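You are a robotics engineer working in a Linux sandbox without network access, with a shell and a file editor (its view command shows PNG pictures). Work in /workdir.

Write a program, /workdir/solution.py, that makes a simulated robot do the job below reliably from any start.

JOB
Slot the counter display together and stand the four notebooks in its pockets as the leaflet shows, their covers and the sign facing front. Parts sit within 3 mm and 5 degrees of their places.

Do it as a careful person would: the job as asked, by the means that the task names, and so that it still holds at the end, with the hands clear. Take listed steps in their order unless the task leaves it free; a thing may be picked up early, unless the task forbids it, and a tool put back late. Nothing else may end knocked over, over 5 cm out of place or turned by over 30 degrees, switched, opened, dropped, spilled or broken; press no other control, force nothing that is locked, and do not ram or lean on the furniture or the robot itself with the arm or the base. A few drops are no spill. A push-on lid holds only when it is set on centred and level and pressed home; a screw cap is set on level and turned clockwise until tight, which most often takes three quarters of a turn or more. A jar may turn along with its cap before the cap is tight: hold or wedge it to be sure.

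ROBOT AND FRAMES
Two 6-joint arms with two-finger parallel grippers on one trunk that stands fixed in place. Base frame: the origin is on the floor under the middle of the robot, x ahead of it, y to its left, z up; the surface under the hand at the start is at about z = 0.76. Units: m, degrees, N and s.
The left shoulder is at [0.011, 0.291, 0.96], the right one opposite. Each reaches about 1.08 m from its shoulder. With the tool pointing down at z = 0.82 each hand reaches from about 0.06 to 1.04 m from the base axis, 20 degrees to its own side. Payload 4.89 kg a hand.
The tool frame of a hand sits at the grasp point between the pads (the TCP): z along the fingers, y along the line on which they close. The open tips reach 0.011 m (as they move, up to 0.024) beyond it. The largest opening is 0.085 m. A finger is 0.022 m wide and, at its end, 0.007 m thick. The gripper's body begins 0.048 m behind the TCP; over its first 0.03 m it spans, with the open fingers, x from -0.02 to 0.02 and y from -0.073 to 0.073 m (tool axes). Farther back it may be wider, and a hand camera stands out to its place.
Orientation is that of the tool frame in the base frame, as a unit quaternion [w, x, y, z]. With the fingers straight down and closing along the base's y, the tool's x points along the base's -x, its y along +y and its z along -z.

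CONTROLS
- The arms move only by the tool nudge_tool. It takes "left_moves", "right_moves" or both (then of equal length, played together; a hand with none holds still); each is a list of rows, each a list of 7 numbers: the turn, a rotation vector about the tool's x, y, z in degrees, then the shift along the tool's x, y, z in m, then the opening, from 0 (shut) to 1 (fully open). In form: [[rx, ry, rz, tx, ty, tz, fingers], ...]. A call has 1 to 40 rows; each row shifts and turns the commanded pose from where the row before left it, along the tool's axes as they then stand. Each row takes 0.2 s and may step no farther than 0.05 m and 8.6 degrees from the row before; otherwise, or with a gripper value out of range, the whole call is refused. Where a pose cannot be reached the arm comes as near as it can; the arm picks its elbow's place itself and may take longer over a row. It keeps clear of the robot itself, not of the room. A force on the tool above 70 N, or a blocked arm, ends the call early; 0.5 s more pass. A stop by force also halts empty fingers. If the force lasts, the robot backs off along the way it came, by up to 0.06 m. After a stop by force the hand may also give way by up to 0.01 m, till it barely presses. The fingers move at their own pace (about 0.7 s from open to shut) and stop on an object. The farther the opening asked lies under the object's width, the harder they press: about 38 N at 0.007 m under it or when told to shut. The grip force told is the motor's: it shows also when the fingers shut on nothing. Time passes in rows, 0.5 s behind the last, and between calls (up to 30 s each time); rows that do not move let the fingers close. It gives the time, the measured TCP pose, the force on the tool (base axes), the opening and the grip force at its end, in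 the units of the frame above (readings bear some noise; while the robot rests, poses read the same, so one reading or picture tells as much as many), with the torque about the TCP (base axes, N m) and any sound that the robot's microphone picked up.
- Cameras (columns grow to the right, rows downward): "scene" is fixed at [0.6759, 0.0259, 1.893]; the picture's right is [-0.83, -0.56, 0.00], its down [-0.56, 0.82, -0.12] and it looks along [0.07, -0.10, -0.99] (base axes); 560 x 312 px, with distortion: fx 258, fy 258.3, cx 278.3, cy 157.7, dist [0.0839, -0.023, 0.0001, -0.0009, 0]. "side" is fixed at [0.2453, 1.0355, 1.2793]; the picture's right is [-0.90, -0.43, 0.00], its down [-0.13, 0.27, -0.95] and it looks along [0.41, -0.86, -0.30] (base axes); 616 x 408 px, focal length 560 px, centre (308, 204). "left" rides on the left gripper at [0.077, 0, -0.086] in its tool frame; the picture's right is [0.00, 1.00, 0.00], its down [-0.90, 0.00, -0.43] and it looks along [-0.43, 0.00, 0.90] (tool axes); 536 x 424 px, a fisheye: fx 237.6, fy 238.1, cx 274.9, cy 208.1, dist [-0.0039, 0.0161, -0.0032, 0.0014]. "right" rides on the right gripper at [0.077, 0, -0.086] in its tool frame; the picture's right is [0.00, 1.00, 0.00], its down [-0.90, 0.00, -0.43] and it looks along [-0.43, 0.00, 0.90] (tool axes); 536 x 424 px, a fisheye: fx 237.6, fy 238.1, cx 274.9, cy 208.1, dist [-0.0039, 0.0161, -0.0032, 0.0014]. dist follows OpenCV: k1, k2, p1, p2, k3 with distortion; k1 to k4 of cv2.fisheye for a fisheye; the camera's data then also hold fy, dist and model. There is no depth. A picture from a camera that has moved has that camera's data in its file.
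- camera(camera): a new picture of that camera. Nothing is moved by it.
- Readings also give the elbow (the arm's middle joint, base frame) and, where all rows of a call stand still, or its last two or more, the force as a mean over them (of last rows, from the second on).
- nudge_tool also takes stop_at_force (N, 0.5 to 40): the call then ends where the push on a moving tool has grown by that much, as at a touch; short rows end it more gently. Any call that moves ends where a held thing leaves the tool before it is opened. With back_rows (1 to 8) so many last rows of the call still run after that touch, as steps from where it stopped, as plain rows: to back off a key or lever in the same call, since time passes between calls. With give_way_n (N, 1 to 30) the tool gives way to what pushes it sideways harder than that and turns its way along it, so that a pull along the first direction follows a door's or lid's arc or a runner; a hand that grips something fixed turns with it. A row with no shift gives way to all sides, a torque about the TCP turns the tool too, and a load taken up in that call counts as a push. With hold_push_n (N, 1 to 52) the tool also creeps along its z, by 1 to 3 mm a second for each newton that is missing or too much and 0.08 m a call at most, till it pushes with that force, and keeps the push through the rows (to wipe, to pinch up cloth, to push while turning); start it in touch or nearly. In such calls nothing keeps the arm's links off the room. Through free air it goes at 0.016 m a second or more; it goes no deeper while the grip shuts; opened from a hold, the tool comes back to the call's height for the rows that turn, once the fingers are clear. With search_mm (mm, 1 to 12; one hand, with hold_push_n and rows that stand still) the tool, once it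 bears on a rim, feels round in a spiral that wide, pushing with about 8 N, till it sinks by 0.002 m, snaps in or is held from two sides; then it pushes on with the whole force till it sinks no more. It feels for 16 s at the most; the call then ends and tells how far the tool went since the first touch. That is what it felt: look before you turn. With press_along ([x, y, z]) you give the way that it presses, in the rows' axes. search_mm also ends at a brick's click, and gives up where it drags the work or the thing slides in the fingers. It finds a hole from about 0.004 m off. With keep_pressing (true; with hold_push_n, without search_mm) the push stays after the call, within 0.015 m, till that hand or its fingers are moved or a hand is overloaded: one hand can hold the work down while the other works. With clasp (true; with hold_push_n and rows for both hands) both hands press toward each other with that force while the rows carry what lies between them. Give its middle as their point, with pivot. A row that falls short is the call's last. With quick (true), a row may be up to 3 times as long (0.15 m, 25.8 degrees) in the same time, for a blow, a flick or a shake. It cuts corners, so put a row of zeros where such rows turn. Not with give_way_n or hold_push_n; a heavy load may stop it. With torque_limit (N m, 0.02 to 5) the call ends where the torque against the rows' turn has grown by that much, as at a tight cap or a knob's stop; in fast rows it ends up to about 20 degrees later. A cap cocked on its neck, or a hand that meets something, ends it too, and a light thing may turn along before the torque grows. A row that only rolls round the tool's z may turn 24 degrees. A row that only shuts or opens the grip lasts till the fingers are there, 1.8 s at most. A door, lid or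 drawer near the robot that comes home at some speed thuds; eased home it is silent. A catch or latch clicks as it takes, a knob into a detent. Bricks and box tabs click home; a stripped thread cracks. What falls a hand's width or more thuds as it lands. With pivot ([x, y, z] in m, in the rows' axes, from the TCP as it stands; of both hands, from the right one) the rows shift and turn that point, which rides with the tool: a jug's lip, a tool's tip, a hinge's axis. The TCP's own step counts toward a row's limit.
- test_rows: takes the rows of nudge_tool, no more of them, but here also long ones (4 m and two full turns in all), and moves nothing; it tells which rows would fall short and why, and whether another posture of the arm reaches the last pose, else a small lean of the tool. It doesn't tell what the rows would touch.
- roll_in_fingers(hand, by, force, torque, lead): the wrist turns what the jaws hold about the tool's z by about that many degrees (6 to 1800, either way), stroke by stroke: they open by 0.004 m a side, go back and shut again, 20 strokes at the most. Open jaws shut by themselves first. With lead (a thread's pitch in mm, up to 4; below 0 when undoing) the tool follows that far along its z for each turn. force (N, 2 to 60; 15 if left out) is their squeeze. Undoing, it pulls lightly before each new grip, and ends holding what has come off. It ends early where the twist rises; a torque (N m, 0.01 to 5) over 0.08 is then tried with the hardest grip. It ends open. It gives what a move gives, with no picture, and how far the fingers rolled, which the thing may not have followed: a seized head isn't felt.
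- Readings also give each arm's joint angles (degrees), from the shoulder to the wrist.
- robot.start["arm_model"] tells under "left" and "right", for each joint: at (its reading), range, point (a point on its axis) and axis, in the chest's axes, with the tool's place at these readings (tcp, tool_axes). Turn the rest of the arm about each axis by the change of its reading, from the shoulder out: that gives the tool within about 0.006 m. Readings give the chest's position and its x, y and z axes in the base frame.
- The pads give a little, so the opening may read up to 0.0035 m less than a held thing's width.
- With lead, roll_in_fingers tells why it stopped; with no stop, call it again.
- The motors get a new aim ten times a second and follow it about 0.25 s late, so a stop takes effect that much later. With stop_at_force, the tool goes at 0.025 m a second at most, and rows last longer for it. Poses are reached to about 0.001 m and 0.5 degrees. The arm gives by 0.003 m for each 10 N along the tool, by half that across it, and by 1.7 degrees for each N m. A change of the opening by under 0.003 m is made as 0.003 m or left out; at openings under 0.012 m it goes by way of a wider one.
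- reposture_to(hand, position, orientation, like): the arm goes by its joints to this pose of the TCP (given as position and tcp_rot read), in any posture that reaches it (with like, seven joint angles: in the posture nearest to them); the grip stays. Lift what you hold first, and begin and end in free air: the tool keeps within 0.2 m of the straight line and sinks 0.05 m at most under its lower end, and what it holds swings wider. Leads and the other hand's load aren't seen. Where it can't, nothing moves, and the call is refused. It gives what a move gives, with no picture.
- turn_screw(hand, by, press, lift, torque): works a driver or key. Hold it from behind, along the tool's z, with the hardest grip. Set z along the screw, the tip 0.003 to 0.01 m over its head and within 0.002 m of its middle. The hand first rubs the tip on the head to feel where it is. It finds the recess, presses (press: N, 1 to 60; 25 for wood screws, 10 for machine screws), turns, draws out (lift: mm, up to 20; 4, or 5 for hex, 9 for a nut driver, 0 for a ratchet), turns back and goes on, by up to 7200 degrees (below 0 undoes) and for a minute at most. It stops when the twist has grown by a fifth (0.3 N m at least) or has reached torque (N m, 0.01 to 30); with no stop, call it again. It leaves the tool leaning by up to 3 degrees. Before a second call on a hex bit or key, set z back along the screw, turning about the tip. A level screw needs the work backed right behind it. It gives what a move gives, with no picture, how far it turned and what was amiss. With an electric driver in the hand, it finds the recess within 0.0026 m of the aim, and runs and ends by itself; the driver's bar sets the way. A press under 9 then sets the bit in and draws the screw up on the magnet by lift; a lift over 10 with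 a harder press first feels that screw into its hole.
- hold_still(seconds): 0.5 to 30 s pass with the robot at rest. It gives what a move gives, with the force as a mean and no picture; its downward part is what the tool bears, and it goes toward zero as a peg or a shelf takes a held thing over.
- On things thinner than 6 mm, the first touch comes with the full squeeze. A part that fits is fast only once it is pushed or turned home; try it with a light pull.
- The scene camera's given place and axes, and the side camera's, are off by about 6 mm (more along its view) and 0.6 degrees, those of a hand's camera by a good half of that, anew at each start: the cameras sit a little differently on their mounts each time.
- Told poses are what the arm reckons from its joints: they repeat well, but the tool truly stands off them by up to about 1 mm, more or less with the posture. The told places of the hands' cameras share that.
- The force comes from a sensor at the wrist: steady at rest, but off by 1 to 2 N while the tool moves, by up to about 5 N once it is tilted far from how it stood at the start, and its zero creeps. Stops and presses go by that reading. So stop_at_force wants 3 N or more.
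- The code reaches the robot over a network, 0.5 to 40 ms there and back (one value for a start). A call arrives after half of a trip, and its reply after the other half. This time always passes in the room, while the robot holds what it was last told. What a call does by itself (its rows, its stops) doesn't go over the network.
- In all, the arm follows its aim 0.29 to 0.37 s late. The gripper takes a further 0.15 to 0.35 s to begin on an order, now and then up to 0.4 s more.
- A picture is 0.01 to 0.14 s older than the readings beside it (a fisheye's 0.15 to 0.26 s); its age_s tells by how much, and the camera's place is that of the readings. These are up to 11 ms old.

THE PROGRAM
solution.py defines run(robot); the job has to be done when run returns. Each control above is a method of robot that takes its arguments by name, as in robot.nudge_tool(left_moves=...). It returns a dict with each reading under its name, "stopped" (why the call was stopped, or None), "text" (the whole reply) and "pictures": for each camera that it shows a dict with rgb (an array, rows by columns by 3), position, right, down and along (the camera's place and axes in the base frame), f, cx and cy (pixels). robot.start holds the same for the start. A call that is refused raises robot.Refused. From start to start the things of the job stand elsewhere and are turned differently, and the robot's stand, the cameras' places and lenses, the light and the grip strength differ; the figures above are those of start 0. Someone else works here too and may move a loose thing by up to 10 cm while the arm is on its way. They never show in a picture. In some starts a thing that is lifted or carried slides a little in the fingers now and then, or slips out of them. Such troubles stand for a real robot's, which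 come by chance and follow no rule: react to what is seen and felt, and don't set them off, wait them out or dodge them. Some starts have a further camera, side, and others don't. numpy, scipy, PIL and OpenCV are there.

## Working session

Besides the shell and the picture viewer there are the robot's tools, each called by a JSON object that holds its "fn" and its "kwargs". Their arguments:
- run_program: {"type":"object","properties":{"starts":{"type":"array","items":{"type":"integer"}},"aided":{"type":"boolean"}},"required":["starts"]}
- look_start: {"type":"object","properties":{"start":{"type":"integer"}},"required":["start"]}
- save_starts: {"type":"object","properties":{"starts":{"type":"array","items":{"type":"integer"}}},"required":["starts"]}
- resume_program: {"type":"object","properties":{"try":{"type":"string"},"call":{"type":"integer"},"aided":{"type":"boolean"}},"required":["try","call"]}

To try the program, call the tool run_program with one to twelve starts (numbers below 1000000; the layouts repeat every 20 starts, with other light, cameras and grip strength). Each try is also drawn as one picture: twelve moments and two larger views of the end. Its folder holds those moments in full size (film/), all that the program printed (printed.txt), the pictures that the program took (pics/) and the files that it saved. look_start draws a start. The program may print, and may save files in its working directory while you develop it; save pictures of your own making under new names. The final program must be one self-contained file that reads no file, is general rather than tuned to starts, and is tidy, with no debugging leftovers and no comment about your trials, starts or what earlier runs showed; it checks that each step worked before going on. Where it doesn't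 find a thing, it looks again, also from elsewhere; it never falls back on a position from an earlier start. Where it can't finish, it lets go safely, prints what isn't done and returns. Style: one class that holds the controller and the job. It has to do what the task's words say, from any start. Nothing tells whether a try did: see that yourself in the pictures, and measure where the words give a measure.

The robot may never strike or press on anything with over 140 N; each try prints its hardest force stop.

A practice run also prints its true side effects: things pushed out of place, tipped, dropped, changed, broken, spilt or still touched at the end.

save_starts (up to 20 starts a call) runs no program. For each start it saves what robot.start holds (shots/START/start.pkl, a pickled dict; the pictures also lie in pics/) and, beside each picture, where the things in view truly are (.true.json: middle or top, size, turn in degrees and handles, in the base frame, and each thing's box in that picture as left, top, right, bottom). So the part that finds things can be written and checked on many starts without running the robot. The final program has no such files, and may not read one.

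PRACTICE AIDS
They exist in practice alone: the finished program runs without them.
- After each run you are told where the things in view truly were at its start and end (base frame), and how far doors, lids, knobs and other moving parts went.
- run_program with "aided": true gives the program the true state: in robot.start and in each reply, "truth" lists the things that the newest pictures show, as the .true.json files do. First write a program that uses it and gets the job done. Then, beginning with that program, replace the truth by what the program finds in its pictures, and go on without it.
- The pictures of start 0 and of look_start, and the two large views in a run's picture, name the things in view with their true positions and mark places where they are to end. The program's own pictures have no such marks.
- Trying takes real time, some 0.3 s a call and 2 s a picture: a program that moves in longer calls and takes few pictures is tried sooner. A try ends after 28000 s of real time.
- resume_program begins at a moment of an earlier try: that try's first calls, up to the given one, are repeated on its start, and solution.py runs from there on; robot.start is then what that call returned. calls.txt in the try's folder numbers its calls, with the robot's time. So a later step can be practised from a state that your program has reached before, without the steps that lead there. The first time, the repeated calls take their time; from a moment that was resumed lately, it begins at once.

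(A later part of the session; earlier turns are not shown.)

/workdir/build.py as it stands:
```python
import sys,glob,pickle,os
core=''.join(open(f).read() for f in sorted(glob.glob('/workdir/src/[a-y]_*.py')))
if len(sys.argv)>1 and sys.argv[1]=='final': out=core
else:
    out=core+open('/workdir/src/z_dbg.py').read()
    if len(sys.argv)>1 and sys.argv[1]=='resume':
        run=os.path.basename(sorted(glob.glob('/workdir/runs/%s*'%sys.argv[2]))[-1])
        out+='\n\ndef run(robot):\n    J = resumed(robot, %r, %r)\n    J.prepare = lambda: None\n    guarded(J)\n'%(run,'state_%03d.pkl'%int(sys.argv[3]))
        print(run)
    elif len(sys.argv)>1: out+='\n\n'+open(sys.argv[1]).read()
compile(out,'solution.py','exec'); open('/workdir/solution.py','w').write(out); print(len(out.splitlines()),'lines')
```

```bash
cd /workdir && cat src/e_job.py
```

```text
    def plan_detour(self, part):
        """A move within the part's rack that makes the part easier to take, if one is worth it."""
        best = Record(cost=self.plan_grasp(part, part.home).cost - DETOUR_COST, mover=None)
        if best.cost < 0 or part.on is self.base:
            return best
        neighbours = family(part.on, self.bodies)[1:]
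        free = [seat for seat in part.on.seats if all(other.seat is not seat for other in neighbours)]
        for mover in neighbours if free else ():
            cost = self.plan_grasp(mover, free[0]).cost
            before = mover.seat, mover.pose
            mover.seat, mover.pose = free[0], part.on.pose @ free[0].pose
            cost += self.plan_grasp(part, part.home).cost
            mover.seat, mover.pose = before
            if cost < best.cost:
                best = Record(cost=cost, mover=mover, seat=free[0])
        return best

    # ------------------------------------------------------------ taking a part

    def post_watch(self, hand, seat):
        """Bring the other hand to where it sees the held part's face as the part enters the seat.

        A tall part is watched from further off and more squarely."""
        hold, goal, watcher = self.held[hand], seat.on.pose @ seat.pose, OTHER[hand]
        tools = self.sweep(hold.part, goal, inverse(hold.pose), seat.hover)[[0, 3, 6]]
        others = np.concatenate([self.robot_balls(hand, tool) for tool in tools])
        extra = max(0.0, 1.5 * hold.part.shape.high[2] - 0.23)

        def cost(tools, outward, distances):
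            return (2 * np.abs(outward[:, 2] - 0.55 + 2 * extra) + 4 * np.abs(distances - 0.23 - extra)
                    + 3 * np.maximum(0, 0.7 - np.abs(outward @ goal[:3, 1])) + 0.3 * turned(tools, DOWN))

        target = goal[:3, 3] + UP * (seat.mouth + 0.01 + extra)
        tools = list(islice(self.viewpoints(watcher, target, cost, others), 60))
        costs = [vagueness(self.imagine(watcher, tool), hold.part, self.bodies) * (1 + rank / 120)
                 for rank, tool in enumerate(tools)]
        self.go_to_first(watcher, (tools[index] for index in np.argsort(costs)))

    def approach(self, part, seat):
        """Bring a hand before the part, following the part if it has been moved; give the plan."""
        for _ in range(5):
            plan = self.plan_grasp(part, seat)
            if not plan.hand:
                raise RuntimeError(f"no hand can take the {part.name}")
            hand, planned = plan.hand, part.pose
            tool = planned @ plan.grasp
            self.park(OTHER[hand])
            view = self.look_at(hand, tool[:3, 3] - 0.03 * UP, tool, 0.28)
            if not self.locate([view], part.on):
                self.seek(hand, part.on)
            if apart(planned, part.pose)[0] > 0.012:
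                continue
            planned, above = part.pose, self.aim[hand]
            self.come_before(part, plan)
            if self.locate([self.look(hand)], part.on) and apart(planned, part.pose)[0] < 5 * MM:
                return plan
            self.travel(hand, above, stop_at_force=12)
        raise RuntimeError(f"the {part.name} is not where the hand can take it")

    def come_before(self, part, plan):
        self.set_fingers(plan.hand, plan.kind.opening)
        self.travel(plan.hand, part.pose @ self.stand_off(part, plan.grasp), stop_at_force=12)

    def seek(self, hand, body):
        """Look for the base or a rack from higher up and from other sides."""
        for yaw, lean in ((0, 0), (-40 * SIDE[hand], -20), (30 * SIDE[hand], -30)):
            view = self.look_at(hand, body.pose[:3, 3], turn("z", yaw) @ turn("y", lean) @ DOWN, 0.34)
            if self.locate([view], body):
                return
        raise RuntimeError(f"the {body.name} is not to be found")

    def grip(self, part, plan):
        """Slide the open fingers onto the part before them and shut them."""
        hand, kind = plan.hand, plan.kind
        stand_off, tool = part.pose @ self.stand_off(part, plan.grasp), part.pose @ plan.grasp
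        self.line(hand, stand_off, 0.006)
        part.on, unloaded = None, self.force(hand)
        stopped = self.line(hand, tool, 0.005, stop_at_force=6)
        arrived = apart(self.tool(hand), tool)[0] < 7 * MM
        if arrived:
            if kind.sink and not stopped:
                self.line(hand, tool @ shift(z=kind.sink), MM, stop_at_force=3)
            self.set_fingers(hand, max(0.0, kind.width - 0.012))
        if not (arrived and self.bears_on(hand, kind.width)):
            self.set_fingers(hand, kind.opening)
            self.line(hand, stand_off, 0.01)
            raise RuntimeError(f"the fingers missed the {part.name}")
        grasp = inverse(part.pose) @ self.tool(hand) if kind.sink or stopped else plan.grasp
        self.held[hand] = Record(part=part, grasp=grasp, pose=inverse(grasp), width=kind.width,
                                 final=plan.final, unloaded=unloaded)

    def lift(self, hand, rise, **options):
        self.line(hand, shift(z=rise) @ self.aim[hand], 0.004, **options)
        self.check_hold(hand)

    def pick(self, part, seat):
        """Take a part from its seat and lift it clear."""
        plan = self.approach(part, seat)
        self.grip(part, plan)
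        self.lift(plan.hand, part.seat.hover)

    # ------------------------------------------------------------ setting a part

    def measure_hold(self, hand, seat):
        """Measure, with both cameras, how the held part stands to what it is to be set in.

        The part can only have slid in its own plane; across it the fit takes up the cameras' errors."""
        hold, holder = self.held[hand], seat.on
        part = hold.part
        views = own, watching = self.look(hand), self.look(OTHER[hand])
        self.check_hold(hand)
        if self.match(views, family(holder, self.bodies)) < FAIR_MATCH and not self.locate(views, holder):
            self.seek(OTHER[hand], holder)
            raise RuntimeError(f"the {holder.name} is not where it was")
        start = self.tool(hand) @ inverse(hold.grasp) @ to_pose(to_step(hold.grasp @ hold.pose) * IN_PLANE)
        pivot, results = frame(inverse(hold.pose)[:3, 3]), []
        for searches in SLIDES:
            part.pose = start
            for steps in searches:
                search(views, part, self.bodies, steps, pivot, coarse=True)
            free = self.freedoms(holder) + [(part, spread((5, 0.5, 5), (0.3, 4, 0.3)), part.pose),
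                                            (watching, spread(1.5, 0.3), np.eye(4))]
            refine(views, family(holder, self.bodies) + [part], self.bodies, free, (4, 3, 2, 1.5, 1.5))
            colours, edges = agreement([watching], [part], self.bodies, STILL)[:, 0]
            if part.support > 0.52 - 0.02 * len(self.poor_views) and edges > 0.33:
                results.append((part.support + colours + edges - 0.02 * len(searches), part.pose))
            if results and searches:
                break
        if not results:
            part.pose = start
            self.poor_views.append(watching)
            raise RuntimeError(f"the {part.name} does not show in the fingers")
        part.pose = max(results, key=lambda result: result[0])[1]
        hold.pose = inverse(self.tool(hand)) @ part.pose

    def check_grasp(self, hand, seat):
        """A part that has turned in the fingers may have to be taken anew."""
        hold = self.held[hand]
        if apart(hold.grasp, inverse(hold.pose))[1] > 6:
            way = self.sweep(hold.part, seat.on.pose @ seat.pose, inverse(hold.pose), seat.hover)
            if self.strain(hand, way, hold.part, round(hold.width + LEAST_ROOM, 3)) == np.inf:
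                hold.final = False
                raise RuntimeError(f"the {hold.part.name} has turned in the fingers")

    def offset(self, part, seat, height=0.0):
        """How far the ends of the part's foot are from their places: along, across and in height."""
        foot = np.outer((-1, 1), (part.shape.high[0], 0, 0))
        goal = seat.on.pose @ seat.pose @ shift(z=height)
        return np.abs(carry(inverse(goal) @ part.pose, foot) - foot).max(0)

    def height(self, part, seat):
        return (inverse(seat.on.pose @ seat.pose) @ part.pose)[2, 3]

    def over(self, hand, seat, height, aside=(0, 0)):
        """The tool pose that has the held part at a height over its seat."""
        return seat.on.pose @ seat.pose @ shift(*aside, height) @ inverse(self.held[hand].pose)

    def align(self, hand, seat):
        """Bring the held part just over the mouth of its seat."""
        part, height = self.held[hand].part, seat.mouth + 3 * MM
        for _ in range(6):
            self.measure_hold(hand, seat)
            self.check_grasp(hand, seat)
            off = self.offset(part, seat, height)
            if np.all(off < (1.5 * MM, 1.0 * MM, 2.5 * MM)):
                return
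            if np.hypot(*off[:2]) > 8 * MM:
                self.travel(hand, self.over(hand, seat, seat.hover))
            else:
                self.line(hand, self.over(hand, seat, height), 0.005, stop_at_force=6)
        if np.any(off > 3 * MM):
            raise RuntimeError(f"the {part.name} does not come over its place")

    def lower(self, hand, seat, level, force):
        """Let the held part down to a level in its seat, or till it bears that force."""
        part, start = self.held[hand].part, self.aim[hand]
        height = self.height(part, seat)
        levels = [height]
        while levels[-1] > level or len(levels) < 2:
            careful = levels[-1] > seat.mouth - 4 * MM or levels[-1] < 3 * MM
            levels.append(levels[-1] - (1 if careful else 2.5) * MM)
        self.send({hand: [shift(z=step - height) @ start for step in levels[1:]]}, stop_at_force=force)
        self.check_hold(hand)

    def enter(self, hand, seat):
        """Bring the held part's foot into the mouth of its seat, feeling for it if need be."""
        part = self.held[hand].part
        self.lower(hand, seat, seat.mouth - 8 * MM, 4)
        if seat.narrow and self.height(part, seat) > seat.mouth - 2.5 * MM:
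            down = [float(value) for value in -self.aim[hand][2, :3]]
            self.send({hand: [self.aim[hand]] * 2}, hold_push_n=10, search_mm=2.5, press_along=down)
            self.check_hold(hand)
        return self.height(part, seat) < seat.mouth - 2.5 * MM

    def sway_down(self, hand, seat):
        """Sway the held panel lengthwise as its slots come onto the cheeks, to catch one that leans."""
        part = self.held[hand].part
        rise = (CHEEK_SLOTS[part.name][1] + 1.5) * MM - self.height(part, seat)
        start, along = shift(z=rise) @ self.aim[hand], part.pose[:3, 0]
        if not self.line(hand, start, 0.0025, 0, stop_at_force=13):
            way = [frame(MM * (2.2 * np.sin(row * np.pi / 4) * along - 0.2 * row * UP)) @ start
                   for row in range(1, 25)]
            self.send({hand: way}, stop_at_force=13)

    def push_in(self, hand, seat):
        """Push the held part into a snug seat; tell whether it would stand there by itself."""
        part = self.held[hand].part
        if part.name in ("low panel", "medium panel"):
            self.sway_down(hand, seat)
        self.lower(hand, seat, -2 * MM, 13)
        return self.height(part, seat) < seat.mouth - 8 * MM

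    def get_past(self, hand, seat):
        """Step round the top of a wall that the held part has landed on."""
        part = self.held[hand].part
        landed = self.height(part, seat)
        for aside in np.array([(2.5, 0), (-2.5, 0), (0, 1.5), (0, -1.5)]) * MM:
            self.line(hand, self.over(hand, seat, landed + 7 * MM, aside), 0.003, stop_at_force=6)
            self.lower(hand, seat, landed - 11 * MM, 4)
            if self.height(part, seat) < landed - 8 * MM:
                return True
        return False

    def let_down(self, hand, seat):
        """Let the held part down onto the floor of a loose seat, in its middle."""
        part = self.held[hand].part
        for _ in range(3):
            self.lower(hand, seat, -8 * MM, 4)
            height = self.height(part, seat)
            if height < 6 * MM:
                if not seat.narrow and self.offset(part, seat)[:2].max() > 1.3 * MM:
                    self.line(hand, self.over(hand, seat, height + 0.3 * MM), MM, stop_at_force=4)
                return True
            if seat.narrow or not self.get_past(hand, seat):
                break
        return False

    def raise_to(self, hand, seat, height):
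        """Lift the held part straight up over its seat; tell whether something holds it back."""
        rise = max(0.0, height - self.height(self.held[hand].part, seat))
        return self.line(hand, shift(z=rise) @ self.aim[hand], 0.003, stop_at_force=4)

    def insert(self, hand, seat):
        """Bring the held part into a seat; where that fails, lift it clear again."""
        part, sink = self.held[hand].part, self.push_in if seat.corners else self.let_down
        self.travel(hand, self.over(hand, seat, seat.hover))
        self.post_watch(hand, seat)
        try:
            for _ in range(3):
                self.align(hand, seat)
                if self.enter(hand, seat) and sink(hand, seat):
                    return
                if self.raise_to(hand, seat, seat.mouth + 6 * MM) and seat.corners:
                    return
            raise RuntimeError(f"the {part.name} does not go into the {seat.on.name}")
        except self.troubles:
            if self.held[hand]:
                self.raise_to(hand, seat, seat.hover)
            raise

    def let_go(self, hand):
        hold = self.held[hand]
        self.held[hand] = None
        self.set_fingers(hand, min(FULL_GAP, hold.width + LEAST_ROOM))
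        away = self.aim[hand] @ inverse(hold.grasp) @ self.stand_off(hold.part, hold.grasp)
        if all(self.line(hand, away @ shift(z=-0.01), 0.005, 3, stop_at_force=force) for force in (4, 4, 8)):
            raise RuntimeError(f"the fingers do not come off the {hold.part.name}")

    def release(self, hand, seat):
        part = self.held[hand].part
        part.on, part.seat = seat.on, seat
        self.let_go(hand)

    def pressing_way(self, hand, part, corner, rise):
        """Free tool poses that bring the shut finger tips before, over and onto a part's corner.

        The hand leans only in the part's plane, so that it does not push the part over;
        an upright hand bears on the top edge beside the corner."""
        place = part.seat.on.pose @ part.seat.pose @ corner.place
        upright = frame(axes=inverse(part.seat.pose)[:3, :3])
        options = lattice((0, 12, 20, 28, 34, 40), (0, -3, -5), around(90, 30))
        tools = np.array([place @ shift(y=across * MM) @ turn("y", lean * corner.outward)
                          @ shift(x=(0.04 * lean if lean else -20) * corner.outward * MM) @ upright
                          @ turn("z", -yaw * SIDE[hand]) @ DOWN @ shift(z=-finger_tip(0))
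< truncated lines 286-530 >
...f.take(part, plan.grip)
        self.line(pusher, shift(z=0.03) @ self.aim[pusher], 0.005)
        self.park(pusher)

    def escapes(self, part):
        """Shifts over the table to places with more room and in better reach of both hands, the best
        first; each with the first straight stretch of a free way there."""
        steps = np.r_[[(0, 0, 0)], lattice(around(0.4, 0.01), around(0.4, 0.01), [0]) + (MM, 0, 0)]
        balls, room = placed(part.pose, plate_balls(part.shape, 0)), []
        for some in np.array_split(steps, 8):
            moved = balls + np.insert(some, 3, 0, 1)[:, None]
            room += list(np.min([body_clearance(moved, body, 0.1) for body in self.besides(part)]
                                + [table_room(self.base, moved[..., :3]) + 0.02], 0))
        free = np.r_[True, room[1:] > np.clip(room[0], 0, 4 * MM) - 1.5 * MM]
        steps, room, places = steps[free], np.array(room)[free], KDTree(steps[free])
        lengths, previous = dijkstra(places.sparse_distance_matrix(places, 0.015), indices=0,
                                     return_predecessors=True)
        reach = cdist(steps + (part.pose @ part.middle)[:3, 3], [arm.points[0] for arm in self.arms.values()])
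        merits = room - 0.4 * np.maximum(0.8, reach.max(1)) - 0.05 * lengths
        merits -= merits[0]
        while np.isfinite(merits.max()):
            goal = corner = merits.argmax()
            while places.query(np.linspace(0, steps[corner], 80))[0].max() > 7.1 * MM:
                corner = previous[corner]
            yield Record(whole=steps[goal], first=steps[corner], merit=merits[goal])
            merits[np.linalg.norm(steps - steps[goal], axis=1) < 0.03] = -np.inf

    def can_take(self, part, seat, step):
        """Whether a lying part could be taken up after a shift."""
        before, part.pose = part.pose, frame(step) @ part.pose
        found = self.choose_grasp(part, part.edges, [(part.pose, LIFT)]).hand or self.plan_tipping(part, seat)
        part.pose = before
        return bool(found)

    def finger_spots(self, part, heading):
        """Where finger tips can move a part along: on its highest spots, pressing, or behind its rim.

        Gives the spot, how far to press there, and a cost."""
        skin, centre = carry(part.pose, part.shape.skin[:, 0]), (part.pose @ part.middle)[:3, 3]
        top = skin[skin[:, 2] > skin[:, 2].max() - 1.5 * MM]
        for aside in lattice(around(0.03, 0.03), around(0.03, 0.03), [0]):
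            spot = top[np.linalg.norm(top - centre - aside, axis=1).argmin()]
            yield spot, 4 * MM, 8 * np.linalg.norm(spot - centre)
        normals = part.shape.skin[:, 1] @ part.pose[:3, :3].T
        behind = (skin + 0.018 * unit(normals * (1, 1, 0)) - 8 * MM * UP)[normals @ heading < -0.75]
        behind[:, 2] = np.maximum(behind[:, 2], self.table)
        behind = behind[body_clearance(np.insert(behind + 4 * MM * UP, 3, 0.013, 1)[:, None], part) > 0]
        for spot in behind[::1 + len(behind) // 12]:
            yield spot, -MM, 0.5 + 15 * abs((spot - centre) @ np.cross(UP, heading))

    def plan_drag(self, part, step, spots):
        """A hand and a tool pose whose shut fingers can move a part by a step from one of the spots; or None."""
        tools = [turn("y", -lean) @ turn("x", tilt) @ turn("z", yaw) @ DOWN @ shift(z=-finger_tip(0))
                 for lean, tilt, yaw in lattice((0, 15, 30), (0, -20, 20), around(90, 45))]
        tools = [shift(z=-carry(tool, TIP_CORNERS)[:, 2].min()) @ tool for tool in tools]
        best = Record(cost=np.inf)
        for spot, press, cost in spots:
            line = np.linspace(spot, spot + step, 8)
            tips = np.insert(line + 9 * MM * UP, 3, 9 * MM, 1)
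            if min(body_clearance(tips, body) for body in self.besides(part)) < 4 * MM:
                continue
            for tool, hand in product(tools, HANDS):
                total = cost + np.arccos(-tool[2, 2])
                if total < best.cost:
                    total += self.strain(hand, np.array([frame(point) @ tool for point in line]), part)
                if total < best.cost:
                    best = Record(cost=total, hand=hand, start=frame(spot) @ tool, step=step, press=press)
        return best if best.cost < np.inf else None

    def plan_slide(self, part, seat):
        """A drag toward where a lying part can be taken up, else to where it has more room; or None."""
        escapes = list(islice(self.escapes(part), 24)) if abs(part.pose[2, 1]) > 0.25 else []
        steps = chain((escape.first for escape in escapes if self.can_take(part, seat, escape.whole)),
                      (escape.first for escape in escapes if escape.merit > 5 * MM))
        plans = (self.plan_drag(part, step, self.finger_spots(part, unit(step))) for step in steps)
        return next(filter(None, plans), None)

    def drag(self, plan):
        """Move a part with the finger tips; they leave it slowly, so as not to flick it."""
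        hand, shares = plan.hand, np.clip(np.linspace(-0.1, 1.1, 36), 0, 1)
        self.park(OTHER[hand])
        self.touch_down(hand, plan.start, 0.0)
        way = [frame(share * plan.step - plan.press * UP) @ self.aim[hand] for share in shares]
        self.send({hand: way}, stop_at_force=25 if plan.press > 0 else 6)
        for rise, step in ((plan.press + 2 * MM, 0.25 * MM), (0.04, 0.005)):
            self.line(hand, shift(z=rise) @ self.aim[hand], step)

    def rests_in(self, part, seat):
        """Whether a part is in its place in a seat or, in a snug one, only needs pressing home."""
        distance, angle = apart(seat.on.pose @ seat.pose @ part.middle, part.pose @ part.middle)
        if seat is part.home and not seat.corners:
            return distance < 2.8 * MM and angle < 4.5
        limits = (4 * MM, 4 * MM, seat.mouth - 8 * MM) if seat.corners else (2.5 * MM, 3 * MM, 3 * MM)
        return np.all(self.offset(part, seat) < limits) and angle < 4

    def draw_out(self, hand, seat):
        """Lift a part that was taken up; one that brings more than its weight along from a seat is fast in it."""
        hold, start = self.held[hand], self.aim[hand]
        near = [place for place in (seat, hold.part.seat) if self.offset(hold.part, place)[:2].max() < 0.02]
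        self.lift(hand, 0.02, stop_at_force=8)
        if near and (hold.unloaded - self.force(hand))[2] > HEAVIEST_PART:
            self.line(hand, start, 0.002, stop_at_force=8)
            self.release(hand, near[0])
        else:
            self.lift(hand, LIFT - 0.02, stop_at_force=8)

    def retrieve(self, part, seat):
        """Find a stray part and take it up, unless it rests in the seat or where it came from."""
        for _ in range(5):
            self.trace(part)
            for place in (seat, part.seat):
                if self.rests_in(part, place):
                    part.on, part.seat = place.on, place
                    return
            plan = self.plan_grasp(part, seat)
            if not plan.hand:
                plan = self.choose_grasp(part, part.edges, [(part.pose, LIFT)])
            if plan.hand:
                self.park(OTHER[plan.hand])
                self.take(part, plan)
            elif plan := self.plan_tipping(part, seat):
                self.tip_up(part, plan)
            elif plan := self.plan_slide(part, seat):
                self.drag(plan)
                part.pose = frame(plan.step) @ part.pose
                continue
            else:
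                break
            return self.draw_out(plan.hand, seat)
        raise NoWay(f"the {part.name} cannot be taken up")

    def meeting(self, part, hold, giver, grasp):
        """A pose of a held part in free air at which the other hand reaches a grasp; or None."""
        taker, angles = OTHER[giver], lattice(around(150, 30), around(90, 22.5), around(90, 22.5))
        tools = to_pose(np.c_[0 * angles, Rotation.from_euler("ZYX", angles, degrees=True).as_rotvec()]) @ DOWN
        poses = tools @ inverse(grasp)
        poses[:, :3, 3] += carry(self.base.pose, (-0.2, 0, 0.24)) - (poses @ part.middle)[:, :3, 3]
        costs = 0
        for hand, held in ((giver, inverse(hold.pose)), (taker, grasp)):
            joints, ease = solve_joints(self.arms[hand], poses @ held)
            costs = costs + np.where(ease > 20, np.maximum(0, 45 - ease) / 25 + 0.03 * joints[:, 5] ** 2, np.inf)
            costs += (poses @ held)[:, 2, 2] + np.maximum(0, SIDE[hand] * (poses @ held)[:, 1, 2])
        for index in np.argsort(costs)[:min(12, np.isfinite(costs).sum())]:
            giving, taking = (self.sweep(part, poses[index], held, 0)[[0, 2, 3]]
                              for held in (inverse(hold.pose), grasp))
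            ways = {giver: giving[[0, 0, 0, 1, 2]], taker: taking[[2, 1, 0, 0, 0]]}
            gaps = {giver: round(min(FULL_GAP, hold.width + LEAST_ROOM), 3), taker: part.faces.opening}
            if self.arms_apart(ways, gaps, part) > 4 * MM:
                return poses[index]
        return None

    def plan_hand_over(self, giver, seat):
        """A grasp for the other hand that serves in the seat; else one that leaves the part's top free."""
        hold, place = self.held[giver], seat.on.pose @ seat.pose
        part = hold.part
        beside = placed(inverse(hold.pose), gripper_balls(round(min(FULL_GAP, hold.width + LEAST_ROOM), 3)))

        def fits(_, grasp):
            return self.meeting(part, hold, giver, grasp) is not None

        for final, pose in ((True, place), (False, shift(-0.2, 0, 0.35) @ place @ turn("y", 180))):
            plan = self.choose_grasp(part, part.faces, [(pose, seat.hover)], [OTHER[giver]], beside, fits)
            if plan.hand:
                plan.final, plan.meeting = final, self.meeting(part, hold, giver, plan.grasp)
                return plan
        raise NoWay(f"the {part.name} cannot be passed on")

    def hand_over(self, giver, seat):
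        """Pass the held part to the other hand."""
        hold, plan = self.held[giver], self.plan_hand_over(giver, seat)
        part, tool = hold.part, plan.meeting @ plan.grasp
        self.park(plan.hand)
        self.travel(giver, plan.meeting @ inverse(hold.pose))

        def cost(tools, outward, distances):
            return turned(tools, tool) + 4 * np.abs(distances - 0.25) - 3 * np.abs(outward @ part.pose[:3, 1])

        middle, part.play = (part.pose @ part.middle)[:3, 3], FREE_PLAY
        self.go_to_first(plan.hand, self.viewpoints(plan.hand, middle, cost, self.robot_balls(giver)))
        views = [self.look(plan.hand), self.look(giver)]
        if not self.sight(views, part):
            self.poor_views.append(views[0])
            raise RuntimeError(f"the {part.name} does not show in the fingers")
        hold.pose = inverse(self.tool(giver)) @ part.pose
        self.take(part, plan)
        self.let_go(giver)
        self.park(giver)

    # ------------------------------------------------------------ the job

    def move(self, part, seat):
        """Take a part to a seat, from where the last attempt left it, and check that it stands there."""
        if not part.on and not self.holding():
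            self.retrieve(part, seat)
        if part.on and part.seat is not seat:
            self.pick(part, seat)
        for _ in range(3):
            if self.holding() and not self.held[self.holding()].final:
                self.hand_over(self.holding(), seat)
        hand = self.holding() or "right"
        if self.held[hand]:
            self.insert(hand, seat)
            self.release(hand, seat)
            if not seat.corners and self.seated([self.look(hand), self.look(OTHER[hand])], part):
                return
        self.park(OTHER[hand])
        sits = self.press_home(part, hand) if seat.corners else not self.stand_up(hand, [part])
        if not sits:
            part.on = None
            raise RuntimeError(f"the {part.name} does not sit right")

    def persist(self, step, *arguments):
        """Carry out a step, with further attempts if it fails."""
        self.poor_views = []
        for attempts_left in range(ATTEMPTS)[::-1]:
            try:
                return step(*arguments)
            except self.troubles as trouble:
                if not attempts_left:
                    raise
                print(f"{trouble}; trying again")

    def prepare(self):
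        """Find all things; till the leaflet is found, the room close behind the base is kept clear."""
        overviews = self.survey()
        self.leaflet.pose = self.base.pose @ shift(0.12)
        self.bodies.append(self.leaflet)
        left, right = (self.persist(self.calibrate, hand) for hand in HANDS)
        for rack in self.racks:
            self.locate(overviews, rack)
        self.find(overviews + left[1:3] + right[1:3], self.leaflet, carry(self.base.pose, (0.2, 0, 0)))
        self.locate(left + right, self.leaflet)

    def press_again(self, panel):
        panel.done = self.press_home(panel)
        if not panel.done:
            self.seek("right", self.base)
            raise RuntimeError(f"the {panel.name} does not sit right")

    def settle(self):
        """Press the panels home once more, since each that goes in may lift the others, and see
        that the notebooks still stand upright in their pockets."""
        for panel in self.panels[::-1]:
            self.persist(self.press_again, panel)
        for notebook in self.persist(self.stand_up, "right", self.notebooks):
            notebook.done = False

    def build(self):
        self.prepare()
        for part in self.parts:
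            if part.done:
                continue
            detour = self.plan_detour(part)
            if detour.mover:
                self.persist(self.move, detour.mover, detour.seat)
            self.persist(self.move, part, part.home)
            part.done = True
        self.settle()

    def put_down(self, hand):
        """Set the held part back where it came from, else on whatever is under it."""
        part = self.held[hand].part
        try:
            self.insert(hand, part.seat)
        except self.troubles:
            self.line(hand, shift(z=self.table - part.pose[2, 3]) @ self.aim[hand], 0.003, stop_at_force=4)
        if self.held[hand]:
            self.release(hand, part.seat)

    def withdraw(self):
        for hand in sorted(HANDS, key=lambda hand: not self.held[hand]):
            try:
                if self.held[hand]:
                    self.put_down(hand)
                self.park(hand)
            except self.troubles as trouble:
                print(trouble)

    def work(self):
        try:
            self.build()
        except self.troubles as trouble:
            print(f"Giving up: {trouble}.")
        self.withdraw()
        undone = [part.name for part in self.parts if not part.done]
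        print("Not in place: " + ", ".join(undone) if undone else "The display is complete.")


def run(robot):
    DisplayBuilder(robot).work()
```

```bash
cd /workdir && sed -n 284,532p src/e_job.py
```

```text
                          @ shift(x=(0.04 * lean if lean else -20) * corner.outward * MM) @ upright
                          @ turn("z", -yaw * SIDE[hand]) @ DOWN @ shift(z=-finger_tip(0))
                          for lean, across, yaw in options])
        ways = np.array([shift(z=rise) @ tools @ shift(z=-0.03), shift(z=rise) @ tools, tools])
        joints, ease = solve_joints(self.arms[hand], np.concatenate(ways))
        room = self.clearances(hand, joints, 0.0, self.robot_balls(OTHER[hand]), part).min(1)
        room = np.where(ease > 15, room, 0).reshape(3, -1).min(0)
        if room.max() < 3 * MM:
            raise NoWay(f"the {hand} hand cannot press on the {part.name}")
        costs = np.abs(options - (12, 0, 10)) @ (1, 1, 0.1) + 8 * np.maximum(0, 7 - room / MM)
        return ways[:, np.where(room < 3 * MM, np.inf, costs).argmin()]

    def press(self, tools, push):
        """Aim off the tool poses by a push; give how far over its pose each hand comes to bear."""
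        goals = {hand: frame(push) @ tool for hand, tool in tools.items()}
        if not self.lines(goals, 0.003, stop_at_force=40):
            self.aim.update(goals)
        return np.array([(inverse(tools[hand]) @ self.tool(hand))[2, 3] / tools[hand][2, 2]
                         for hand in HANDS if hand in tools])

    def bear_down(self, tools):
        """Press ever harder till the hands are at their poses; tell whether they bear about there.

        Leaning cheeks wedge a panel with one end high; a push toward that end sets them upright."""
        aside = 0.0
        for depth in (0.009, 0.012, 0.015, 0.019):
            heights = self.press(tools, aside * self.base.pose[:3, 1] - depth * UP)
            if heights.max() < MM:
                break
            aside = np.clip(aside + heights[0] - heights[-1], -3 * MM, 3 * MM)
        return heights.min() > -5 * MM and heights.mean() < 2.5 * MM

    def press_home(self, part, first="left"):
        """Press a part straight down, a panel at both ends at once; tell whether it stands on the base."""
        rise, before, over, tools = max(0.0, self.height(part, part.seat)) + 0.018, {}, {}, {}
        corners = dict(zip(HANDS if len(part.seat.corners) == 2 else [first], part.seat.corners))
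        for hand in sorted(corners, key=lambda hand: hand != first):
            before[hand], over[hand], tools[hand] = self.pressing_way(hand, part, corners[hand], rise)
            self.set_fingers(hand, 0.0)
            self.travel(hand, before[hand])
        home = not self.lines(over, 0.005, stop_at_force=5) and self.bear_down(tools)
        self.lines(over, 0.005, 0)
        self.lines(before, 0.01)
        part.pose = part.seat.on.pose @ part.seat.pose
        return home

    def seated(self, views, part):
        """Whether the views show the part in its seat; where they show it at all, it is fitted to them."""
        seat, holder = part.seat, part.seat.on
        part.pose = holder.pose @ seat.pose
        search(views, part, self.bodies, leans(7), shift(z=0.01))
        free = [entry for entry in self.freedoms(holder) if entry[0] is not part]
        free.append((part, spread((2, 2, 1), (3, 1, 2)), seat.pose))
        free += [(view, spread(1.5, 0.3), np.eye(4)) for view in views[1:]]
        self.fit(views, holder, free, (4, 3, 2, 1.5))
        if part.support > 0.5:
            return self.rests_in(part, seat)
        part.pose = holder.pose @ seat.pose
        return False

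    def unseated(self, hand, parts):
        """Those of the parts of one holder that none of several views shows in their seats."""
        holder, views = parts[0].seat.on, []
        self.park(OTHER[hand])
        for yaw in (-35, 10, -65):
            target = np.mean([(holder.pose @ part.seat.pose @ part.middle)[:3, 3] for part in parts], 0)
            wish = turn("z", yaw * SIDE[hand]) @ turn("y", -25) @ DOWN
            views.append(self.look_at(hand, target + 0.02 * UP, wish, max(0.28, 1.5 * parts[0].shape.high[2])))
            if self.locate(views[-1:], holder):
                parts = [part for part in parts if not self.seated(views[-1:], part)]
            if not parts:
                break
            self.poor_views.append(views[-1])
        return [part for part in parts if not self.seated(views, part)]

    def straighten(self, part):
        """Draw the top of a part that leans in a wide seat back over its foot; tell whether that was done."""
        top, front = carry(part.pose, (0, 0, part.shape.high[2])), -part.pose[:3, 1] * (1, 1, 0)
        step = front * (front @ (part.pose[:3, 3] - top))
        if part.seat.narrow or np.linalg.norm(step) < 4 * MM or self.offset(part, part.seat).max() > 4 * MM:
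            return False
        plan = self.plan_drag(part, step, [(top + aside * MM * front, 2 * MM, aside / 10) for aside in range(0, 13, 2)])
        if plan:
            self.drag(plan)
            part.pose = part.seat.on.pose @ part.seat.pose
        return bool(plan)

    def stand_up(self, hand, parts):
        """Set upright those of the parts that lean in their seats; give those that are not in place then."""
        for tries_left in (2, 1, 0):
            astray = self.unseated(hand, parts)
            if not (tries_left and [part for part in parts if self.straighten(part)]):
                return astray

    # ------------------------------------------------------------ taking up a fallen part

    def look_round(self, spot, part, sides):
        """Pictures from several sides of a spot where a part may be; what stands near it is measured anew."""
        views, target = [], spot + UP * max(0.05, part.middle[2, 3])
        for hand, yaw, lean in sides:
            self.park(OTHER[hand])
            views.append(self.look_at(hand, target, turn("z", yaw) @ turn("y", lean) @ DOWN, 0.34))
        for holder in [self.base] + self.racks:
            if np.linalg.norm(holder.pose[:3, 3] - spot) < 0.3:
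                self.locate(views, holder)
        return views

    def trace(self, part):
        """Find a part that has left the fingers: first near where it was last, then further off."""
        self.bodies = self.besides(part)
        while (fall := self.least_room(part)) > 2 * MM:
            part.pose = shift(z=-fall) @ part.pose
        for hand in HANDS:
            if self.aim[hand][2, 3] < self.table + 0.26:
                self.line(hand, shift(z=0.08) @ self.aim[hand], 0.008, stop_at_force=8)
        spots = self.spot_under(part) + [(0, 0, 0), (0, 0, 0), (-0.15, 0, 0), (0.05, -0.2, 0), (0.05, 0.2, 0)]
        for spot, sides in zip(spots, (STEEP_LOOKS, LOW_LOOKS, STEEP_LOOKS, STEEP_LOOKS, STEEP_LOOKS)):
            found, lead = self.hunt(self.look_round(spot, part, sides), part, spot)
            if np.linalg.norm(lead - spot) > 0.1:
                found, _ = self.hunt(self.look_round(lead, part, sides), part, lead)
            if found:
                return
        raise NoWay(f"the {part.name} is lost")

    def take(self, part, plan):
        """Grip a part that is in no seat, after a close look at it."""
        self.come_before(part, plan)
        near = [hand for hand in HANDS if apart(self.aim[hand], PARKED[hand])[0] > 0.01]
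        self.sight([self.look(hand) for hand in near], part)
        self.grip(part, plan)

    def arms_apart(self, ways, gaps, part):
        """The least distance between the arms, and from each to all but the part, on their ways."""
        room, balls = np.inf, {}
        for hand, tools in ways.items():
            joints, ease = solve_joints(self.arms[hand], tools)
            if ease.min() < 12:
                return -1.0
            balls[hand] = np.concatenate([placed(tools, gripper_balls(gaps[hand])),
                                          forward(self.arms[hand], joints)[1]], 1)
            room = min([room] + [body_clearance(balls[hand], body).min() for body in self.besides(part)])
        return min([room] + [ball_clearance(left, right) / 2 for left, right in zip(*balls.values())])

    def strain(self, hand, way, part, gap=0.0):
        """How awkward it is for a hand to go through tool poses at a part; inf if it cannot."""
        joints, ease = solve_joints(self.arms[hand], way)
        room = self.clearances(hand, joints, gap, NOWHERE, part)[:, :-2].min() if ease.min() > 15 else 0
        if room < 4 * MM:
            return np.inf
        return max(0, 35 - ease.min()) / 25 + 0.03 * np.max(joints[:, 5] ** 2) + 30 * max(0, 0.02 - room)

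    def tippings(self, part):
        """The ways in which a lying part is free to swing up about an edge that rests on the table.

        Each has the hinge (x across the part), the last pose, the path and the outward directions of the
        far edge, and the heights of a finger tip that goes down with the near edge to keep it on the table."""
        half, centre = (part.shape.high - part.shape.low) / 2, part.pose @ part.middle
        for spin in (0, 90, 180, 270):
            length, breadth = half[[0, 2]] if spin % 180 == 0 else half[[2, 0]]
            foot = centre @ turn("y", spin) @ turn("x", -90 * np.sign(centre[2, 1])) @ shift(-length, 0, -half[1])
            ends = carry(foot, [(0, breadth, 0), (0, -breadth, 0)])
            if np.abs(ends[:, 2] - self.table).max() > 4 * MM or table_room(self.base, ends) < 0:
                continue
            hinge = shift(*foot[:2, 3], self.table) @ turn("z", np.arctan2(foot[1, 0], foot[0, 0]) / DEG)
            angles = np.linspace(np.arcsin(foot[2, 0]), TIPPED * DEG, ARC_STEPS)
            rising = np.array([hinge @ shift(part.thickness * np.sin(angle)) @ turn("y", -angle / DEG)
                               for angle in angles])
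            poses = rising @ inverse(foot) @ part.pose
            balls = placed(poses[4::4], plate_balls(part.shape, MM))
            if min(body_clearance(balls, body).min() for body in self.besides(part)) > 0:
                path = [frame(point, hinge[:3, :3]) for point in (rising @ shift(2 * length, 0, 2 * MM))[:, :3, 3]]
                yield Record(hinge=hinge, shape=part.shape, pose=poses[-1], cost=2 * abs(length - 0.07),
                             path=np.array(path), outward=rising[:, :3, 0],
                             heights=np.maximum(0, part.thickness * np.cos(angles) - 3.5 * MM))

    def plan_tipping(self, part, seat):
        """How one hand can stop an edge of a lying part while the other raises it by the opposite one."""
        plans, palm = [], gripper_balls(0.0)[gripper_balls(0.0)[:, 2] < -0.01]
        for tipping in self.tippings(part):
            stops, pushes = [], []
            places = np.array([tipping.hinge @ shift(z=height) for height in tipping.heights])
            for lean, tilt, yaw in lattice((12, 16, 20), around(40, 20), around(180, 45)[1:]):
                stop, push = (tip_poses(lean, tilt, yaw, toward) for toward in (1, -1))
                if stop is not None and body_clearance(placed(places[-1] @ stop[-1], palm), tipping) > 2 * MM:
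                    stops.append((lean / 20 + abs(tilt) / 12 + (yaw % 180 > 0), places @ stop))
                if push is not None:
                    pushes.append((lean / 100 + abs(tilt) / 10 + 0.4 * np.sin(yaw * DEG) ** 4, tipping.path @ push))
            for hand in HANDS:
                stopping = [(cost + self.strain(hand, way[::16], part), way) for cost, way in stops]
                pushing = [(cost + self.strain(OTHER[hand], way[::8], part), way) for cost, way in pushes]
                plans += [Record(cost=tipping.cost + first + second, hand=hand, stop=stop, push=push, tipping=tipping)
                          for (first, stop), (second, push) in product(stopping, pushing) if first + second < np.inf]
        tried = []
        for plan in sorted(plans, key=lambda plan: plan.cost):
            hand, pusher, tipped = plan.hand, OTHER[plan.hand], plan.tipping.pose
            if sum(plan.tipping is other.tipping and hand == other.hand for other in tried) > 1:
                continue
            if self.arms_apart({hand: plan.stop[::4], pusher: plan.push[::4]},
                               dict.fromkeys(HANDS, 0.0), part) < 5 * MM:
                continue
            tried.append(plan)

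            def fits(_, grasp):
                ways = {hand: self.sweep(part, tipped, grasp, 0)[:4], pusher: plan.push[[-1] * 4]}
                return self.arms_apart(ways, {hand: part.faces.opening, pusher: 0.0}, part) > 4 * MM

            beside = placed(inverse(tipped), self.robot_balls(pusher, plan.push[-1], 0.0))
            plan.grip = self.plan_grasp(part, seat, tipped, hands=[hand], beside=beside, fits=fits)
            if plan.grip.hand:
                return plan
        return None

    def touch_down(self, hand, tool, clear):
        """Lower the shut fingers to a pose, or till they just clear the table where it is that near."""
        self.set_fingers(hand, 0.0)
        self.travel(hand, shift(z=0.025) @ tool, stop_at_force=12)
        if self.line(hand, shift(z=7 * MM) @ tool, 0.004, 0, stop_at_force=4):
            raise RuntimeError(f"the {hand} hand touches something too early")
        touched = self.line(hand, shift(z=-5 * MM) @ tool, MM, stop_at_force=3)
        self.line(hand, shift(z=clear) @ self.aim[hand] if touched else tool)

    def tip_up(self, part, plan):
        """Raise a lying part onto an edge with both hands, and grip it with the one that stopped it."""
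        hand, pusher, along = plan.hand, OTHER[plan.hand], plan.tipping.hinge[:3, 0]
        self.park(pusher)
        self.touch_down(hand, frame(-4 * MM * along) @ plan.stop[0], plan.tipping.heights[0])
        self.touch_down(pusher, frame(4 * MM * along) @ plan.push[0], MM)
        if not self.line(pusher, frame(-0.022 * along) @ self.aim[pusher], MM, stop_at_force=4):
            raise RuntimeError(f"the fingers pass the edge of the {part.name}")
        slid, set_off = (frame((self.tool(one) - way[0])[:3, 3])
                         for one, way in ((pusher, plan.push), (hand, plan.stop)))
        depth, rest, outward = 6 * MM, self.force(pusher), plan.tipping.outward
        for first, last in ((0, 0), (0, 12), (12, 22), (22, 32)):
            steps = np.minimum(np.arange(first + 2, last + 5, 2), last)
            paths = {pusher: [frame(-depth * outward[step]) @ slid @ plan.push[step] for step in steps],
                     hand: list(set_off @ plan.stop[steps])}
            if self.send(paths):
                raise RuntimeError(f"the {part.name} does not swing up")
            self.aim.update({one: path[-1] for one, path in paths.items()})
            push = (self.force(pusher) - rest) @ outward[last]
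            depth = max(4.5 * MM, depth + 0.3 * (9 - push) * MM)
        part.pose, part.play = shift(*slid[:2, 3]) @ plan.tipping.pose, FREE_PLAY
        if abs(plan.tipping.hinge[:3, 1] @ self.aim[hand][:3, 1]) > 0.98:
            self.set_fingers(hand, part.faces.opening)
        back = frame(2 * MM * UP - 0.012 * along) @ self.aim[hand]
        self.send({hand: [between(self.aim[hand], back, 0.5), back, back, shift(z=0.015) @ back]})
        self.take(part, plan.grip)
        self.line(pusher, shift(z=0.03) @ self.aim[pusher], 0.005)
        self.park(pusher)
```

```bash
cd /workdir && python3 build.py resume 060_start148 138
```

```text
060_start148
2751 lines
```

{"fn": "resume_program", "kwargs": {"try": "060_start148", "call": 138}}

```text
start 148: the program ran to its end; ended at 452 s after 1 calls; force stops 0; side effects: none; picture: runs/061_start148/film.png
truly, at the start (base frame, m): plywood cheek middle [0.854, -0.052, 0.816], turned -92.0 degrees; plywood cheek middle [0.852, -0.092, 0.816], turned -92.0 degrees; plywood cheek middle [0.851, -0.132, 0.816], turned -92.0 degrees; low cross panel middle [0.682, 0.385, 0.795], turned -64.0 degrees; medium cross panel middle [0.727, 0.407, 0.808], turned -64.0 degrees; tall cross panel middle [0.772, 0.429, 0.82], turned -64.0 degrees; display sign middle [0.815, 0.449, 0.881], turned -64.0 degrees; green display notebook middle [0.696, -0.253, 0.841], turned -104.0 degrees; purple display notebook middle [0.745, -0.266, 0.841], turned -104.0 degrees; red display notebook middle [0.793, -0.278, 0.841], turned -104.0 degrees; orange display notebook middle [0.842, -0.29, 0.841], turned -104.0 degrees; notebook holder middle [0.769, -0.272, 0.781], turned -104.0 degrees; panel holder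 middle [0.75, 0.418, 0.775], turned -64.0 degrees; display base middle [0.85, 0.12, 0.785], turned -90.0 degrees
truly, at the end (base frame, m): plywood cheek middle [0.85, 0.223, 0.812], turned -90.0 degrees; plywood cheek middle [0.85, 0.12, 0.812], turned -90.0 degrees; plywood cheek middle [0.995, -0.085, 0.762], turned -74.0 degrees; low cross panel middle [0.682, 0.385, 0.795], turned -64.0 degrees; medium cross panel middle [0.727, 0.407, 0.808], turned -64.0 degrees; tall cross panel middle [0.772, 0.429, 0.82], turned -64.0 degrees; display sign middle [0.815, 0.449, 0.881], turned -64.0 degrees; green display notebook middle [0.696, -0.253, 0.841], turned -104.0 degrees; purple display notebook middle [0.745, -0.266, 0.841], turned -104.0 degrees; red display notebook middle [0.793, -0.278, 0.841], turned -104.0 degrees; orange display notebook middle [0.842, -0.29, 0.841], turned -104.0 degrees; cheek holder middle [0.853, -0.095, 0.773], turned -93.0 degrees; display base middle [0.85, 0.12, 0.785], turned -90.0 degrees; notebook holder middle [0.769, -0.272, 0.781], turned -104.0 degrees; leaflet middle [1.165, 0.118, 0.893], turned -88.0 degrees
[138    0s] Traceback (most recent call last):
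  File "solution.py", line 2717, in guarded
    J.work()
    ~~~~~~^^
  File "solution.py", line 2417, in work
    self.build()
    ~~~~~~~~~~^^
  File "solution.py", line 2389, in build
    detour = self.plan_detour(part)
  File "solution.py", line 1615, in plan_detour
    free = [
```

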